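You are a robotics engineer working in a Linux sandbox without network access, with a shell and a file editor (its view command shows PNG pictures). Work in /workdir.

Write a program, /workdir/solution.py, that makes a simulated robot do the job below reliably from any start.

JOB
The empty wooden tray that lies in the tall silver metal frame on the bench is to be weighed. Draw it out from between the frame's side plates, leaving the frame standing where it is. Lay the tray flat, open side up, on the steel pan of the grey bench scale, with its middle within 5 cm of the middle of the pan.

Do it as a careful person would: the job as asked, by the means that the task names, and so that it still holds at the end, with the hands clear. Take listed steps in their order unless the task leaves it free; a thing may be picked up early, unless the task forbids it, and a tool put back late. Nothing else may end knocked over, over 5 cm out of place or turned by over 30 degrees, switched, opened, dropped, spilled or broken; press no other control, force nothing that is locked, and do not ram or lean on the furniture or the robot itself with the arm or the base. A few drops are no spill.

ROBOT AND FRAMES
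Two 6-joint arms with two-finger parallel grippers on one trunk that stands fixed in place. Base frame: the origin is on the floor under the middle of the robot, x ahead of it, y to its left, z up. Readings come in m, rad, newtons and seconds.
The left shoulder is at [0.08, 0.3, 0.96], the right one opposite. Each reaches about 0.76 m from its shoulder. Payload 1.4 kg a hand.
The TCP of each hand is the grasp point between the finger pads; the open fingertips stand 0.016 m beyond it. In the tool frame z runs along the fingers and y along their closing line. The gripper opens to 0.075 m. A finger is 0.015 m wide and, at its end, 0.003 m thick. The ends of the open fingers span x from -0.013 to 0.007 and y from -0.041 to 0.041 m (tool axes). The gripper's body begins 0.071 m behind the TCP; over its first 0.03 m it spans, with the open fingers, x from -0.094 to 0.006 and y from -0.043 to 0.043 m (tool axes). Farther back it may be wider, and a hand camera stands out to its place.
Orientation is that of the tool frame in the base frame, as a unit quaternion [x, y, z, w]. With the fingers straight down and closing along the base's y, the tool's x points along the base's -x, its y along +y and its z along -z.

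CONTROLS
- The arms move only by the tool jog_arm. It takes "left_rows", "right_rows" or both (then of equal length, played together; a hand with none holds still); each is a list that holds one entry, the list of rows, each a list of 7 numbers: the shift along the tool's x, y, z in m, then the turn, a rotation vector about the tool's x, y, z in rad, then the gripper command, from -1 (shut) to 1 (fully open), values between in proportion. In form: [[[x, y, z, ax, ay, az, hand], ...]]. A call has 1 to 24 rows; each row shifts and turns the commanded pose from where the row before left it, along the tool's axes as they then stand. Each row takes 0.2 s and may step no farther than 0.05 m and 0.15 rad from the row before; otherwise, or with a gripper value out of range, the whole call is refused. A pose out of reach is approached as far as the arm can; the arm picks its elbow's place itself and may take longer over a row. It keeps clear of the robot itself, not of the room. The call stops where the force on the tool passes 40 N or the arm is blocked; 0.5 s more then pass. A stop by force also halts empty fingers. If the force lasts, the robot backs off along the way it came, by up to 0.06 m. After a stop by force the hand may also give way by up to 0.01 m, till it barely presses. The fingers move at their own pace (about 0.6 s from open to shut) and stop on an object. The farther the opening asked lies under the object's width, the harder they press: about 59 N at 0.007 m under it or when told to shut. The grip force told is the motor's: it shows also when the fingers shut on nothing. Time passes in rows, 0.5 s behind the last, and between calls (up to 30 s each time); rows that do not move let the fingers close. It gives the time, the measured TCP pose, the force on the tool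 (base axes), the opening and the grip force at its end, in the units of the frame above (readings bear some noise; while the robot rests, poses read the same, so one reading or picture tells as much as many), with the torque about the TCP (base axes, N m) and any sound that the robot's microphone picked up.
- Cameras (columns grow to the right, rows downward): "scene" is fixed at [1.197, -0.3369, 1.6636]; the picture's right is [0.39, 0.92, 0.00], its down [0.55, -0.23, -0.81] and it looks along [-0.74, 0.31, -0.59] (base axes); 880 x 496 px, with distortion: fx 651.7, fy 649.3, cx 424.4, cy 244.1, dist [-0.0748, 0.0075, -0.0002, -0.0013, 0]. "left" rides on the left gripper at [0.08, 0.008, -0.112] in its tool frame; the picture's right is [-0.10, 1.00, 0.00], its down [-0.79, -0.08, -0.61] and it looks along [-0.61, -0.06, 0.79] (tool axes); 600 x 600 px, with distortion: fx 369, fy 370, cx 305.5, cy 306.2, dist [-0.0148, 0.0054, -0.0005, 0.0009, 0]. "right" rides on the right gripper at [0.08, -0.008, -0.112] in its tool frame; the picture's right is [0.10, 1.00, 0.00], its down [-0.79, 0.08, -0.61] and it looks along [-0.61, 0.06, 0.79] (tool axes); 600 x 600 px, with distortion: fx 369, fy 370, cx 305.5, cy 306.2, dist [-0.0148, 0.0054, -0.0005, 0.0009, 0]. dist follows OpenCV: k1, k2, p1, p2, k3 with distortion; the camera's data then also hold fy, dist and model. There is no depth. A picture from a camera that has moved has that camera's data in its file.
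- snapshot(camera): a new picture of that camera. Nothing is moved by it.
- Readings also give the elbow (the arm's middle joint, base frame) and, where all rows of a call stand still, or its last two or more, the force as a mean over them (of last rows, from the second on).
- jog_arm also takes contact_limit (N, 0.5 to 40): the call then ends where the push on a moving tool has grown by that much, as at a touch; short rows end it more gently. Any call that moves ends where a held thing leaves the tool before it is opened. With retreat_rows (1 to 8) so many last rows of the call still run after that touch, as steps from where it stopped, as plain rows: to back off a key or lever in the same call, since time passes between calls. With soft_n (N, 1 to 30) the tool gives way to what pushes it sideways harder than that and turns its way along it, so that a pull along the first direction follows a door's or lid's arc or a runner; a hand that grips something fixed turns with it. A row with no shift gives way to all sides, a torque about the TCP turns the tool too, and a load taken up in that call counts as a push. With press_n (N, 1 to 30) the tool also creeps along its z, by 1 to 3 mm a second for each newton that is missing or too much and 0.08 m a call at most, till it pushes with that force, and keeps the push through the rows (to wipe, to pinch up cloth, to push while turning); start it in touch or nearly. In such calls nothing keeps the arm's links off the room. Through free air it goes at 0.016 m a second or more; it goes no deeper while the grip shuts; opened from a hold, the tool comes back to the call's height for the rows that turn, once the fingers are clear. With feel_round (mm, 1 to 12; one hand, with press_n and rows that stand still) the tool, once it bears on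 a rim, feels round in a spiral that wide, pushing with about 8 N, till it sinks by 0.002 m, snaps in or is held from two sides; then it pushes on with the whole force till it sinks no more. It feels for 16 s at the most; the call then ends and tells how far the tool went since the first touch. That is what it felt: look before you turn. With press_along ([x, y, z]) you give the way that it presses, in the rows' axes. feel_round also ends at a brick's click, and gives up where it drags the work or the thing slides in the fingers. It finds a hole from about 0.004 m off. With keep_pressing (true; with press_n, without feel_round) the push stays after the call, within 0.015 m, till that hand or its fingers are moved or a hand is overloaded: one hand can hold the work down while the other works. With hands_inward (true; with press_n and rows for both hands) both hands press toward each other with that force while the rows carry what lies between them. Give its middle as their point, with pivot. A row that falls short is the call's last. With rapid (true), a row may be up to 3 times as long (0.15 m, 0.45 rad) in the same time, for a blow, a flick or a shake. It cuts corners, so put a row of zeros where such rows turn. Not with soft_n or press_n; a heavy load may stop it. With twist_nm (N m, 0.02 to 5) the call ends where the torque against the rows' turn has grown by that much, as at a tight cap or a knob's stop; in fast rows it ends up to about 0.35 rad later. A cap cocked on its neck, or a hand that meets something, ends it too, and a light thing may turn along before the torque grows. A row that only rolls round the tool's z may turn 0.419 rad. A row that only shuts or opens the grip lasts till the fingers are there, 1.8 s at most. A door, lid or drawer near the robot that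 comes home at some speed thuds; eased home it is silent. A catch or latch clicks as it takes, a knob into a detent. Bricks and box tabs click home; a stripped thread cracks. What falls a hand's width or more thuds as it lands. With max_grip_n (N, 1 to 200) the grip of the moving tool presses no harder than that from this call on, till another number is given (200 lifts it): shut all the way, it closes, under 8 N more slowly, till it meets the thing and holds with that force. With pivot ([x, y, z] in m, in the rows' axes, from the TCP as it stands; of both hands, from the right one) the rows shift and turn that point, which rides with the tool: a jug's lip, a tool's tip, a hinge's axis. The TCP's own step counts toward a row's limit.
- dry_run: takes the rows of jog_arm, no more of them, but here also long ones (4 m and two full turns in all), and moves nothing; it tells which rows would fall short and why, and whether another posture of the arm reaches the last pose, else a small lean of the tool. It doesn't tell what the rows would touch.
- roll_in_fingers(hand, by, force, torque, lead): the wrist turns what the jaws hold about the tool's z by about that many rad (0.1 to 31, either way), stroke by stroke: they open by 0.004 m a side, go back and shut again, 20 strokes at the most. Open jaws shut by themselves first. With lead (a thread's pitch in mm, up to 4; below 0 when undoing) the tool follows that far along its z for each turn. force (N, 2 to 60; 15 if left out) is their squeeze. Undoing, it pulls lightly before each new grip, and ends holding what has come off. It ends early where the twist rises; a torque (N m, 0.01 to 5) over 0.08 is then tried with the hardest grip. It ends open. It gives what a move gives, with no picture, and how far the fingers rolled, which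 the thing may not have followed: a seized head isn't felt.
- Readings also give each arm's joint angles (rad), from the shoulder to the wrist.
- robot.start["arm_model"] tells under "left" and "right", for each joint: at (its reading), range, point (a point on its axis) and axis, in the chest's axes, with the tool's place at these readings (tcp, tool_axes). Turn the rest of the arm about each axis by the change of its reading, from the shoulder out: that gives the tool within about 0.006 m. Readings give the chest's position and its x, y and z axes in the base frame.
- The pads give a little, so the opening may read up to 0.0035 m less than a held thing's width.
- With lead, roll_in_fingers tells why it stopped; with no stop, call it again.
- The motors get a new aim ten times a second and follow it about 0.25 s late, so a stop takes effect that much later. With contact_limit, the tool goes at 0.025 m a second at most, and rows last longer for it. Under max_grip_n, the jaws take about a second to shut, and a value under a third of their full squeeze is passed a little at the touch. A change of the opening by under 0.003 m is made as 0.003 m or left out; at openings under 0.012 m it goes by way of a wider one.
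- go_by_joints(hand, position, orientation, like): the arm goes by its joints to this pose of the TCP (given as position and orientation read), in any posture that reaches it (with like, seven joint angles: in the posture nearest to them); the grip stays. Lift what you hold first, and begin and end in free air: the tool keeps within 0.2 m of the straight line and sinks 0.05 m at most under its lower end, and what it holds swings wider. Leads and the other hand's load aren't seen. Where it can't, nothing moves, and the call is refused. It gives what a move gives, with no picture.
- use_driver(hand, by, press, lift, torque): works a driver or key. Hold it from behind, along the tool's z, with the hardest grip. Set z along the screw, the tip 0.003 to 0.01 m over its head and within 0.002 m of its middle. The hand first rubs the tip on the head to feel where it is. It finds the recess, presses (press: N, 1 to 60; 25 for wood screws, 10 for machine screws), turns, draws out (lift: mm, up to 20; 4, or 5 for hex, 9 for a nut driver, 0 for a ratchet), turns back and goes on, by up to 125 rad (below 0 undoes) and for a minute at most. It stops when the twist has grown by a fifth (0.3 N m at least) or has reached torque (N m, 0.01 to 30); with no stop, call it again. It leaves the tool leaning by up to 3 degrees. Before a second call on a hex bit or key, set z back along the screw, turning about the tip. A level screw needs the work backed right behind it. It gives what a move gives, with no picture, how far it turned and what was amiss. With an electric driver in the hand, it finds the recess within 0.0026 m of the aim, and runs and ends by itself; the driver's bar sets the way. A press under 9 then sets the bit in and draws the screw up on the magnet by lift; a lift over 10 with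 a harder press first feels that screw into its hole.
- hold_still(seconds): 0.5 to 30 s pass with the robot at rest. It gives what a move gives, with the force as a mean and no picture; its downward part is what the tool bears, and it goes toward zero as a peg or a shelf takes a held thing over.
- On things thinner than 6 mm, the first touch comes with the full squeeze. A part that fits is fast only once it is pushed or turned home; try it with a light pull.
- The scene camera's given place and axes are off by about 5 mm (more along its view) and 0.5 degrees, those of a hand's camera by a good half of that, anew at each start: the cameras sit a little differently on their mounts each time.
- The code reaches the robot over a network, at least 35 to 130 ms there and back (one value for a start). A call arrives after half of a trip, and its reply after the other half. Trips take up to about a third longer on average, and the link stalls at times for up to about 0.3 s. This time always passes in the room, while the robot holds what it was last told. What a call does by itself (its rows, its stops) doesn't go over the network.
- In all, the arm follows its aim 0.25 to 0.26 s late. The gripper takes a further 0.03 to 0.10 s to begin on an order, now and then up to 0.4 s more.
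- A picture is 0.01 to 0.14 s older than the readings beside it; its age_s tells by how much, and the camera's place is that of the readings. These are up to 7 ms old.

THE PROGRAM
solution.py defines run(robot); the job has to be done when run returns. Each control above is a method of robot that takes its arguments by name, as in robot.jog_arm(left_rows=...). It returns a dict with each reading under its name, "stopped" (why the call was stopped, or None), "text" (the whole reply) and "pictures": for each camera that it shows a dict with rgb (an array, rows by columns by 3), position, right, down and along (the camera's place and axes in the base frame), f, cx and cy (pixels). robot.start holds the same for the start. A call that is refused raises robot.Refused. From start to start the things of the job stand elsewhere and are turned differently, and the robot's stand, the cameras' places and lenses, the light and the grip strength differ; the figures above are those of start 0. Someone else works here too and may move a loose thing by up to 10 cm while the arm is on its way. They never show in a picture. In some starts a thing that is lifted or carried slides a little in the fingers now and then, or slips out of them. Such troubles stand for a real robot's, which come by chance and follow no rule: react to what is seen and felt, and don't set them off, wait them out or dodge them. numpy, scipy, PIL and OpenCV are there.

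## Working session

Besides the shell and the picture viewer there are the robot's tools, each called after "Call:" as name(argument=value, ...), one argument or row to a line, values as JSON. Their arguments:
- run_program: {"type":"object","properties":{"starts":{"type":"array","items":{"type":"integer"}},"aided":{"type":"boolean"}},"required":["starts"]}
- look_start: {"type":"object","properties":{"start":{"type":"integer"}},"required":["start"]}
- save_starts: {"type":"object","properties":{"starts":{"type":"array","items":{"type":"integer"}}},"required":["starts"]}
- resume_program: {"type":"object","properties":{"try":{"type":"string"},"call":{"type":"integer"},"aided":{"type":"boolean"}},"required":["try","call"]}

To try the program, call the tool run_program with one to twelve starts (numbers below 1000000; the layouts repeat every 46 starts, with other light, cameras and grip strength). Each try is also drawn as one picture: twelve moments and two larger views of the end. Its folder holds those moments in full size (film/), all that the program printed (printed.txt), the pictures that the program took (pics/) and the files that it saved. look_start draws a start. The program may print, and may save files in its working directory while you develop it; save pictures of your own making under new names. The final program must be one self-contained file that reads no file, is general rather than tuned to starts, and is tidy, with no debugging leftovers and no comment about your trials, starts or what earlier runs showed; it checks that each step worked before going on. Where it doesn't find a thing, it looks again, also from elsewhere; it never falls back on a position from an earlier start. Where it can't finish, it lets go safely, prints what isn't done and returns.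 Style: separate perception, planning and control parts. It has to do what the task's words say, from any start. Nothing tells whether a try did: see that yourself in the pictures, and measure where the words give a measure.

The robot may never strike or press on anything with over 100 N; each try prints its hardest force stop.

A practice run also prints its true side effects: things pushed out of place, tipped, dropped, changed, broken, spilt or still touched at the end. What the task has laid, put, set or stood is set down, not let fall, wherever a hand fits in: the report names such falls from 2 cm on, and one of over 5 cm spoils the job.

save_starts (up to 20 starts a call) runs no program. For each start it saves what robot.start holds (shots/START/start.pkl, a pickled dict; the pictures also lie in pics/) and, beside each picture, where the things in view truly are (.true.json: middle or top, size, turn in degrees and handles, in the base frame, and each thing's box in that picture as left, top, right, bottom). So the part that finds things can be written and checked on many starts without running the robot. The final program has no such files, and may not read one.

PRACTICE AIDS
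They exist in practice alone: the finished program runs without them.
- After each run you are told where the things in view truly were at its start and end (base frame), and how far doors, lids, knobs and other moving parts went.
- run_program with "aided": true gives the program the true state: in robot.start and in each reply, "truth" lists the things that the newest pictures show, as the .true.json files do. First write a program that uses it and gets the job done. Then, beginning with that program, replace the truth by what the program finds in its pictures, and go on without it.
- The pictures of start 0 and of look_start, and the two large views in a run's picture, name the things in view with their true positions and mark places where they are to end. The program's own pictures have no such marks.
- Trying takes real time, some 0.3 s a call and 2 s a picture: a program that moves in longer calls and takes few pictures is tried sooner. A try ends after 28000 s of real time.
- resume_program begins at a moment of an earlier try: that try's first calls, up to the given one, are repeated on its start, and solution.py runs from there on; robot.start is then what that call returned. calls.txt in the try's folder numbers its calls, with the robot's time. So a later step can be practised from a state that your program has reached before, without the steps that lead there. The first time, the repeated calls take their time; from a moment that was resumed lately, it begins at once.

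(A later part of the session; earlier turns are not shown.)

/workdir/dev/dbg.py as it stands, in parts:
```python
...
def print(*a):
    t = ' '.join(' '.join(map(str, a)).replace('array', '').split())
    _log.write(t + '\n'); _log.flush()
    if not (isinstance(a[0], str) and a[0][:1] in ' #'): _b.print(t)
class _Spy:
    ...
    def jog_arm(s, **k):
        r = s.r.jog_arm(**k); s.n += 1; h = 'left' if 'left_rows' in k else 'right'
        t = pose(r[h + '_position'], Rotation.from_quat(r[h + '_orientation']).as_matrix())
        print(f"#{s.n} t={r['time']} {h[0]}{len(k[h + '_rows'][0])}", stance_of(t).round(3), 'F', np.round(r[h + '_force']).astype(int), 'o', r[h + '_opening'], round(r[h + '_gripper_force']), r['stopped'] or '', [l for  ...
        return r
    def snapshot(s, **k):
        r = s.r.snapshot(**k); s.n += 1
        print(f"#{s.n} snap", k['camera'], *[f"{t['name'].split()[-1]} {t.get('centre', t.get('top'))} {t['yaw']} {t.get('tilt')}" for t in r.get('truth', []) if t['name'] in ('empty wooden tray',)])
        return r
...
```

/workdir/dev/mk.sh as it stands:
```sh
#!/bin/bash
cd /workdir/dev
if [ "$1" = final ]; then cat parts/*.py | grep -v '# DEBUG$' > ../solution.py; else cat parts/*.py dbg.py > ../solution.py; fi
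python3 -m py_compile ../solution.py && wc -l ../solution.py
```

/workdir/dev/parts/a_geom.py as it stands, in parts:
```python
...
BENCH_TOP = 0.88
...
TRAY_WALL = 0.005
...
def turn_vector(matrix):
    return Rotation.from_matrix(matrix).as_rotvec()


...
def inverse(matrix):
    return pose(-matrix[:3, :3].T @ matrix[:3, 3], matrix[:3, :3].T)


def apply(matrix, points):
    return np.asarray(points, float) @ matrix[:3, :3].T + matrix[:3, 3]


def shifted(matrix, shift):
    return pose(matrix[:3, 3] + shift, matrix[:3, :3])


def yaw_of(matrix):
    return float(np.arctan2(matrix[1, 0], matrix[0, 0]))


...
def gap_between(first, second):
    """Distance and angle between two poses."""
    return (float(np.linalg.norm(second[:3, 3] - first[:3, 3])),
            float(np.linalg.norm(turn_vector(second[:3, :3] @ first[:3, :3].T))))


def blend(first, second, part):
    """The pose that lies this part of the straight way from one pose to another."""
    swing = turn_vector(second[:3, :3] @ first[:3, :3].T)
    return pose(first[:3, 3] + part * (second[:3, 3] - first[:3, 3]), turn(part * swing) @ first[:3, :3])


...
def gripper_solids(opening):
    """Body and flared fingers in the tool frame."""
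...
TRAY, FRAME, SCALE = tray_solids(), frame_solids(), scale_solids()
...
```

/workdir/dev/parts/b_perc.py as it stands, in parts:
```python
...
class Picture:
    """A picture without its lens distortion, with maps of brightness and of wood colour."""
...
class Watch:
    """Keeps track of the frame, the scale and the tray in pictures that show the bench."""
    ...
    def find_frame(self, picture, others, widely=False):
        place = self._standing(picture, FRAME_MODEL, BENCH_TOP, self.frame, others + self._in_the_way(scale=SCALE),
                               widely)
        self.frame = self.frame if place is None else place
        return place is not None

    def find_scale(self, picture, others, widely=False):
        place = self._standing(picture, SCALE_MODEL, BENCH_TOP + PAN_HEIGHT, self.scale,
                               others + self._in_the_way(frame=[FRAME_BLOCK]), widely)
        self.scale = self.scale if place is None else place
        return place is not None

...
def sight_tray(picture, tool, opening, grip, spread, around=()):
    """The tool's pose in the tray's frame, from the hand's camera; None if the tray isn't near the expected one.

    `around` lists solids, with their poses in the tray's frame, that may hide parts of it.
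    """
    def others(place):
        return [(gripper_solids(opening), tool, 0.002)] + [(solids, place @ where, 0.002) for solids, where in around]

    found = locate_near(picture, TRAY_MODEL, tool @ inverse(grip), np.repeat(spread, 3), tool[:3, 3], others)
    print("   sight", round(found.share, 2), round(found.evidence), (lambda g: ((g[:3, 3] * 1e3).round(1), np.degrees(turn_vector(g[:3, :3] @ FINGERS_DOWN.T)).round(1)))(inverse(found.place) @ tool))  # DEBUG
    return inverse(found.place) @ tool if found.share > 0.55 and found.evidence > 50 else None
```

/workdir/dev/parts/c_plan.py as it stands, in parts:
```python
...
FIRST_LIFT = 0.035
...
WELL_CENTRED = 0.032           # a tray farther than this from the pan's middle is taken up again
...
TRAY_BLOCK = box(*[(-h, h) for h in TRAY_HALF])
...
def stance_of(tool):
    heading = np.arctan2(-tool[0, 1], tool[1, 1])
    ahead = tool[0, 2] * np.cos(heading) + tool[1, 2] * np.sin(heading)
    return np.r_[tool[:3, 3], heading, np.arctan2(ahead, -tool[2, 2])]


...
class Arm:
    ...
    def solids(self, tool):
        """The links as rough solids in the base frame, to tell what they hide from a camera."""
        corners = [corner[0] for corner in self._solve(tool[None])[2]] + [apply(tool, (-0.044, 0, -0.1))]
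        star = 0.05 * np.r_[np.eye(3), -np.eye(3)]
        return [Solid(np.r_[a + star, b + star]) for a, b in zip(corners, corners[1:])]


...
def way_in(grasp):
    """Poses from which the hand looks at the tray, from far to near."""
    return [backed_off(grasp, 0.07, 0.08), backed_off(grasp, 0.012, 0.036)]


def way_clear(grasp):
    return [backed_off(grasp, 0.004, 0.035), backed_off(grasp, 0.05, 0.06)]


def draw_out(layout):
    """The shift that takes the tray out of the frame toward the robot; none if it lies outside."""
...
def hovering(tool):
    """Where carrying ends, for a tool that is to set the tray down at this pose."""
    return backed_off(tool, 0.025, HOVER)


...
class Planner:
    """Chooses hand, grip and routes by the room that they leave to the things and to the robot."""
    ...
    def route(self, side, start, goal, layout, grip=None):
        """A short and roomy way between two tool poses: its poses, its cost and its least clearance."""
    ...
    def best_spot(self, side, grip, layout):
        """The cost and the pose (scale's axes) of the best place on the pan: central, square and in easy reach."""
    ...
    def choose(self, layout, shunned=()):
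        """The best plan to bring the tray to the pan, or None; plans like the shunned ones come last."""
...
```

```bash
cd /workdir/runs; cut -c1-170 009_start1/dbg.txt | grep -v route | sed -n 25,75p; ls 009_start1; cat 009_start1/calls.txt | sed -n 30,50p | cut -c1-200
```

```text
calls.txt
film
film.png
pics
printed.txt
solution.py
30 48.4 s jog_arm
31 50.0 s jog_arm
32 50.0 s snapshot
33 51.8 s jog_arm
34 52.5 s jog_arm
35 54.3 s jog_arm
36 55.9 s jog_arm
37 57.2 s jog_arm
38 58.9 s jog_arm
39 60.5 s jog_arm
40 61.7 s jog_arm
41 63.1 s jog_arm
42 63.9 s jog_arm
43 64.0 s snapshot
44 73.3 s jog_arm
45 75.0 s jog_arm
46 76.9 s jog_arm
47 78.7 s jog_arm
48 78.8 s snapshot
49 82.0 s snapshot
50 84.3 s jog_armcut: 009_start1/dbg.txt: No such file or directory
```

```bash
cd /workdir/dev; ls -la parts; cat ../runs/009_start1/printed.txt | cut -c1-170 | grep -v route | sed -n 28,60p
```

```text
total 68
drwxr-xr-x 2 agent agent  4096 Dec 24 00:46 .
drwxr-xr-x 3 agent agent  4096 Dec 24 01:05 ..
-rw-r--r-- 1 agent agent  6460 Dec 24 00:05 a_geom.py
-rw-r--r-- 1 agent agent 22542 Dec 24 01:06 b_perc.py
-rw-r--r-- 1 agent agent 15913 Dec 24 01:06 c_plan.py
-rw-r--r-- 1 agent agent  3616 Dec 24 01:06 d_ctrl.py
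-rw-r--r-- 1 agent agent  7790 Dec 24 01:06 e_job.py
#21 t=37.1 r rows 4 [ 0.533 -0.309  0.917 -0.019  0.933] F [-4.4, 0.1, -0.2] open 0.0338 0.0  
#22 snap right [('tray', [0.63, -0.241, 0.897], -90.0, 0), ('pan', [0.69, 0.089, 0.985], -90.0, None), ('frame', [0.63, -0.241, 1.045], -90.0, 0)]
   sight 0.91 140 (array([-97.7, -71.5,  14.3]), array([  0.4, -52.3,   0.3]))
#23 t=39.3 r rows 4 [ 0.535 -0.31   0.919 -0.026  0.936] F [-2.9, 0.1, 0.6] open 0.0034 49.8  
#24 snap right [('tray', [0.63, -0.24, 0.897], -90.0, 0), ('pan', [0.69, 0.089, 0.985], -90.0, None), ('frame', [0.63, -0.241, 1.045], -90.0, 0)]
   sight 0.96 144 (array([-96. , -72.8,  16.5]), array([ -0.6, -52.4,  -0.2]))
#25 t=41.3 r rows 4 [ 0.51  -0.309  0.919 -0.028  0.933] F [5.5, -0.8, -0.1] open 0.0034 49.8  
#26 snap scene [('tray', [0.605, -0.239, 0.898], -90.0, 0), ('pan', [0.69, 0.089, 0.985], -90.0, None), ('frame', [0.63, -0.241, 1.045], -90.0, 0)]
   frame moved [ 0.1 -0.6]
#27 t=44.1 r rows 6 [ 0.457 -0.311  0.92  -0.029  0.931] F [4.9, 0.3, -1.2] open 0.0034 50.0  
#28 t=45.7 r rows 5 [ 0.413 -0.311  0.921 -0.03   0.924] F [5.7, 0.4, -0.2] open 0.0034 49.5  
#29 snap scene [('tray', [0.508, -0.239, 0.899], -90.0, 1), ('pan', [0.69, 0.089, 0.985], -90.0, None), ('frame', [0.63, -0.241, 1.045], -90.0, 0)]
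   frame moved [-0.2 -0.2]
#30 t=48.4 r rows 5 [ 0.368 -0.312  0.92  -0.021  0.929] F [4.2, 1.9, -1.2] open 0.0034 49.7  
#31 t=50.0 r rows 5 [ 0.319 -0.314  0.918 -0.029  0.924] F [4.5, 1.2, 0.0] open 0.0034 50.3  
#32 snap scene [('tray', [0.413, -0.241, 0.895], -89.0, 1), ('pan', [0.69, 0.089, 0.985], -90.0, None), ('frame', [0.63, -0.241, 1.045], -90.0, 0)]
   frame moved [-0.   0.5]
#33 t=51.8 r rows 1 [ 0.32  -0.313  0.918 -0.024  0.923] F [-0.7, 0.5, -1.9] open 0.0034 50.6  
#34 t=52.5 r rows 1 [ 0.32  -0.312  0.918 -0.021  0.925] F [-2.6, -1.4, -2.8] open 0.0034 49.9  
#35 t=54.3 r rows 4 [ 0.329 -0.312  0.962 -0.024  0.979] F [0.6, 0.3, 0.1] open 0.0 39.2 stopped in row 4 (right hand): the held thing left the tool; the commanded pose i
#36 t=55.9 r rows 4 [ 0.329 -0.312  0.962 -0.027  0.979] F [-0.3, 0.0, 0.0] open 0.034 0.0  
#37 t=57.2 r rows 4 [ 0.317 -0.312  0.994 -0.027  0.974] F [0.3, 0.0, -2.0] open 0.034 0.0  
#38 t=58.9 r rows 5 [ 0.28  -0.313  1.022 -0.029  0.974] F [0.4, 2.4, -2.1] open 0.034 0.1  
#39 t=60.5 r rows 3 [ 0.287 -0.349  1.065 -0.169  0.662] F [-1.6, 1.0, -4.5] open 0.034 0.0  
#40 t=61.7 r rows 3 [ 0.263 -0.427  1.074 -0.469  0.53 ] F [-0.5, 2.6, -3.1] open 0.034 0.0  
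#41 t=63.1 r rows 4 [ 0.247 -0.492  1.08  -0.825  0.495] F [0.0, 4.1, -3.9] open 0.034 0.1  
#42 t=63.9 r rows 1 [ 0.25  -0.515  1.074 -0.91   0.441] F [0.0, 0.3, -1.9] open 0.034 0.0  
Setback: the right arm stopped: stopped in row 4 (right hand): the held thing left the tool; the commanded pose is now the measured one.
#43 snap scene [('tray', [0.413, -0.241, 0.893], -89.0, 0), ('pan', [0.69, 0.089, 0.985], -90.0, None)]
   tray fits [(0.45, 86, 0.66), (0.17, 11, 0.0)]
   tray from pan -0.214 -0.322 -0.088
   plan left [-0.122  0.05   0.012 -1.571  0.855] [-0.008  0.   ] 0.35
#44 t=73.3 l rows 6 [0.271 0.36  1.053 0.257 0.547] F [1.8, 1.0, 4.1] open 0.034 0.1  
```

```bash
cd /workdir/dev; cp -r parts parts_v1
cat > parts/d_ctrl.py <<'EOF'


# ======================================================================================
# Control
# ======================================================================================

BRISK, CAREFUL, SLOW = 0.03, 0.02, 0.01        # m for each row
SHUT, HALF_OPEN = -1.0, -0.1
MOST_ROWS = 24


class Setback(Exception):
    """A step did not do what it was meant to do."""


class Slip(Setback):
    """The tray has left the fingers."""


class Hand:
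    """Moves one tool to poses in the room, allowing for what its readings are off by."""

    def __init__(self, robot, side):
        self.robot, self.side = robot, side
        self.reading = robot.start
        self.fingers = HALF_OPEN
        self.offset, self.twist = np.zeros(3), np.eye(3)
        self.grip = None           # the tool's pose on the tray, while it holds it
        self.last_load = None      # where the tray was when it was last known to be held

    @property
    def read_pose(self):
        return pose(self.reading[f"{self.side}_position"],
                    Rotation.from_quat(self.reading[f"{self.side}_orientation"]).as_matrix())

    @property
    def pose(self):
        """The best estimate of where the tool truly is."""
        read = self.read_pose
        return pose(read[:3, 3] + self.offset, self.twist @ read[:3, :3])

    @property
    def load(self):
        return self.pose @ inverse(self.grip)

    @property
    def opening(self):
        return self.reading[f"{self.side}_opening"]

    def is_seen_at(self, tool):
        read = self.read_pose
        self.offset, self.twist = tool[:3, 3] - read[:3, 3], tool[:3, :3] @ read[:3, :3].T

    def forget_sighting(self):
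        self.offset, self.twist = np.zeros(3), np.eye(3)

    def _take_in(self, reading):
        self.reading = reading
        if self.grip is not None:
            self.last_load = self.load
            if self.opening < 0.001:
                self.grip = None
                raise Slip("the tray slipped out of the fingers")

    def picture(self):
        self._take_in(self.robot.snapshot(camera=self.side))
        return Picture(self.reading["pictures"][self.side])

    def _play(self, changes):
        rows = [[*map(float, np.r_[change[:3, 3], turn_vector(change[:3, :3])]), self.fingers] for change in changes]
        for first in range(0, len(rows), MOST_ROWS):
            try:
                self._take_in(self.robot.jog_arm(**{f"{self.side}_rows": [rows[first:first + MOST_ROWS]]}))
            except self.robot.Refused as refusal:
                raise Setback(f"a move of the {self.side} arm was refused ({refusal})") from refusal
            if self.reading["stopped"]:
                raise Setback(f"the {self.side} arm {self.reading['stopped']}")

    def step_to(self, goal, pace):
        """One straight move by what lies between the present pose and the goal."""
        here, goal = self.read_pose, pose(goal[:3, 3] - self.offset, self.twist.T @ goal[:3, :3])
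        distance, angle = gap_between(here, goal)
        count = int(max(distance / pace, angle / (4 * pace))) + 1
        poses = [blend(here, goal, k / count) for k in range(count + 1)]
        self._play([inverse(one) @ other for one, other in zip(poses, poses[1:])])

    def move_to(self, goal, pace):
        """A straight move, and a second one for what the soft joints left undone."""
        self.step_to(goal, pace)
        distance, angle = gap_between(self.pose, goal)
        if distance > 0.003 or angle > 0.02:
            self.step_to(goal, pace)

    def pinch(self):
        """Shut the fingers; tells whether they hold something as thick as the tray's wall."""
        self.fingers = SHUT
        self._play([np.eye(4)] * 4)
        return 0.001 < self.opening < TRAY_WALL + 0.002

    def release(self):
        self.fingers, self.grip = HALF_OPEN, None
        self._play([np.eye(4)] * 4)

    def lower_until_borne(self, depth):
        """Go down in short steps till the hand no longer follows, then ease off again."""
        step, heights = 0.007, [self.pose[2, 3]]
        while heights[0] - heights[-1] < depth:
            self.step_to(shifted(self.pose, (0, 0, -step)), step / 2)
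            heights.append(self.pose[2, 3])
            if len(heights) > 3 and heights[-4] - heights[-1] < step:
                print("   borne", ((heights[0] - np.array(heights)) * 1e3).round(1), self.reading[f"{self.side}_force"])  # DEBUG
                pressed = step * (len(heights) - 1) - (heights[0] - heights[-1])
                self.step_to(shifted(self.pose, (0, 0, pressed - step / 2)), step)
                return
        raise Setback("nothing took the tray's weight")
EOF
cat > parts/e_job.py <<'EOF'


# ======================================================================================
# The job
# ======================================================================================

ATTEMPTS = 6
FAR_SPREAD, NEAR_SPREAD, HELD_SPREAD = (0.012, 0.05), (0.004, 0.02), (0.004, 0.06)
MOVED = 0.025                  # a thing that is seen this far from its place has been moved


class Job:
    """Look, take the tray, draw it out, carry it, lay it down, and look again till it lies right."""

    def __init__(self, robot):
        self.robot = robot
        self.watch, self.planner = Watch(), Planner(robot.start)
        self.hands = {side: Hand(robot, side) for side in self.planner.arms}
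        self.shunned = []

    # ---- looking ----

    def scene(self):
        return Picture(self.robot.snapshot(camera="scene")["pictures"]["scene"])

    def in_view(self):
        """The robot's own parts, and a held tray, as things that hide others."""
        parts = []
        for side, hand in self.hands.items():
            parts += [(gripper_solids(hand.opening), hand.pose, 0.008),
                      (self.planner.arms[side].solids(hand.read_pose), np.eye(4), 0.0)]
            parts += [] if hand.grip is None else [([TRAY_BLOCK], hand.load, 0.008)]
        return parts

    def survey(self):
        if not self.watch.survey(self.scene(), self.in_view()):
            raise Setback("the frame, the scale or the tray is not to be found")
        return self.watch.layout

    def align(self, hand, layout, spread):
        """Correct the hand's place by its camera's view of the lying tray; tells whether that showed."""
        picture, to_tray = hand.picture(), inverse(layout.tray)
        seen = sight_tray(picture, hand.read_pose, hand.opening, to_tray @ hand.pose, spread,
                          [(FRAME, to_tray @ layout.frame)])
        if seen is not None:
            hand.is_seen_at(layout.tray @ seen)
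        return seen is not None

    def check_grip(self, hand):
        """See how the tray hangs in the fingers now."""
        picture = hand.picture()
        seen = sight_tray(picture, hand.read_pose, hand.opening, hand.grip, HELD_SPREAD)
        hand.grip = hand.grip if seen is None else seen

    # ---- moving about ----

    def travel(self, hand, goal):
        """Follow a planned route; where the arm is held up, plan anew from there."""
        for _ in range(3):
            way, _, least = self.planner.route(hand.side, hand.pose, goal, self.watch.layout, hand.grip)
            print("   route", round(least, 3), [stance_of(w).round(3) for w in way])  # DEBUG
            for waypoint in way:
                hand.step_to(waypoint, BRISK if hand.grip is None else CAREFUL)
                if gap_between(hand.pose, waypoint)[0] > 0.025:
                    break
            else:
                return
        raise Setback(f"the {hand.side} arm is held up on its way")

    def rest(self, hand):
        self.travel(hand, self.planner.arms[hand.side].rest)
        hand.forget_sighting()

    def let_go(self, hand):
        """Open the fingers, but only once something bears what they hold, and back away."""
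        if hand.grip is not None:
            hand.lower_until_borne(hand.load[2, 3] - BENCH_TOP + 0.015)
            self.watch.tray = hand.load
        hand.release()
        for waypoint in way_clear(hand.pose):
            hand.move_to(waypoint, SLOW)

    # ---- the steps ----

    def approach(self, hand, plan, layout):
        self.travel(hand, way_in(layout.tray @ plan.grip)[0])
        if max(gap_between(old, new)[0] for old, new in zip(layout, self.survey())) > MOVED:
            raise Setback("things have been moved")
        if not self.align(hand, layout, FAR_SPREAD):
            raise Setback("the hand's camera does not show the tray where it was expected")

    def take(self, hand, plan, layout):
        """Bring the fingers over the wall by sight and pinch it."""
        grasp = layout.tray @ plan.grip
        hand.move_to(way_in(grasp)[1], CAREFUL)
        if not self.align(hand, layout, NEAR_SPREAD):
            raise Setback("the tray is no longer in front of the fingers")
        for _ in range(3):
            hand.move_to(grasp, SLOW)
            self.align(hand, layout, NEAR_SPREAD)
            distance, angle = gap_between(hand.pose, grasp)
            if distance < 0.0045 and angle < 0.03:
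                break
        if not hand.pinch():
            raise Setback("the fingers did not close on the tray's wall alone")
        hand.grip = inverse(layout.tray) @ hand.pose

    def draw(self, hand, layout):
        """Pull the tray straight out of the slot, making sure that the frame stays; else push it back."""
        start, shift, frame = hand.pose, draw_out(layout), self.watch.frame
        length = np.linalg.norm(shift)
        stops = np.linspace(min(0.03, length), length, int(length / 0.06) + 2) if length > 0 else []
        try:
            for k, drawn in enumerate(stops):
                hand.step_to(shifted(start, shift * drawn / length + (0, 0, 0.003)), SLOW)
                if k % 2 == 0 or drawn == length:
                    self.watch.find_frame(self.scene(), self.in_view())
                    print("   frame moved", ((self.watch.frame - frame)[:2, 3] * 1e3).round(1))  # DEBUG
                    if np.linalg.norm((self.watch.frame - frame)[:2, 3]) > 0.015:
                        raise Setback("the frame came along with the tray")
            hand.move_to(shifted(start, shift + (0, 0, 0.003)), SLOW)
        except Setback:
            if hand.grip is not None:
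                hand.move_to(start, SLOW)
            raise

    def carry(self, hand, plan):
        """Lift the tray and bring it over the pan, wherever that is by then; gives its place on the pan."""
        hand.move_to(shifted(hand.pose, (0, 0, FIRST_LIFT)), SLOW)
        spot, scale = plan.spot, self.watch.layout.scale
        for leg in range(4):
            self.check_grip(hand)
            self.watch.find_scale(self.scene(), self.in_view())
            scale, before = self.watch.layout.scale, scale
            if gap_between(before, scale)[0] > MOVED:
                spot = self.planner.best_spot(hand.side, hand.grip, self.watch.layout)[1]
            elif leg > 0:
                return scale @ spot
            self.travel(hand, hovering(scale @ spot @ hand.grip))
        raise Setback("the scale does not stay in its place")

    def bring_down(self, hand, tray):
        """From hovering to just over the place where the tray is to lie."""
        hand.step_to(hovering(tray @ hand.grip), SLOW)
        hand.step_to(shifted(tray @ hand.grip, (0, 0, 0.018)), SLOW)

    def transfer(self, layout):
        plan = self.planner.choose(layout, self.shunned)
        if plan is None:
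            raise Setback("neither hand can take the tray and bring it to the pan")
        print("   plan", plan.side, stance_of(plan.grip).round(3), plan.spot[:2, 3].round(3), round(yaw_of(plan.spot), 2))  # DEBUG
        hand = self.hands[plan.side]
        try:
            self.approach(hand, plan, layout)
            self.take(hand, plan, layout)
            self.draw(hand, layout)
            self.bring_down(hand, self.carry(hand, plan))
        except Slip:
            self.watch.tray = hand.last_load
            raise
        except Setback:
            self.shunned.append(plan)
            raise
        finally:
            self.let_go(hand)
            self.rest(hand)

    def do(self):
        """Gives None when the tray lies on the pan, else what is amiss."""
        self.watch.survey(Picture(self.robot.start["pictures"]["scene"]), self.in_view())
        for hand in self.hands.values():
            hand.step_to(shifted(hand.pose, (-0.01, 0, max(0.0, 0.98 - hand.pose[2, 3]))), BRISK)
            self.rest(hand)
        for _ in range(ATTEMPTS):
            try:
                layout = self.survey()
                x, y, z = apply(inverse(layout.scale), layout.tray[:3, 3])
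                print("   tray from pan", round(x, 3), round(y, 3), round(z, 3))  # DEBUG
                if np.hypot(x, y) < WELL_CENTRED and z > 0:
                    return None
                self.transfer(layout)
            except Setback as setback:
                print(f"Setback: {setback}.")
        return "the tray does not lie on the middle of the pan"


def run(robot):
    amiss = Job(robot).do()
    print("Done: the tray lies on the pan." if amiss is None else f"Not done: {amiss}.")
EOF
python3 - <<'EOF'
p='/workdir/dev/parts/b_perc.py'; s=open(p).read()
s=s.replace("    return inverse(found.place) @ tool if found.share > 0.55 and found.evidence > 50 else None","    sure = found.share > 0.55 and found.evidence > 50 or found.share > 0.75 and found.evidence > 20\n    return inverse(found.place) @ tool if sure else None")
open(p,'w').write(s)
EOF
./mk.sh
```

```text
1204 ../solution.py
```

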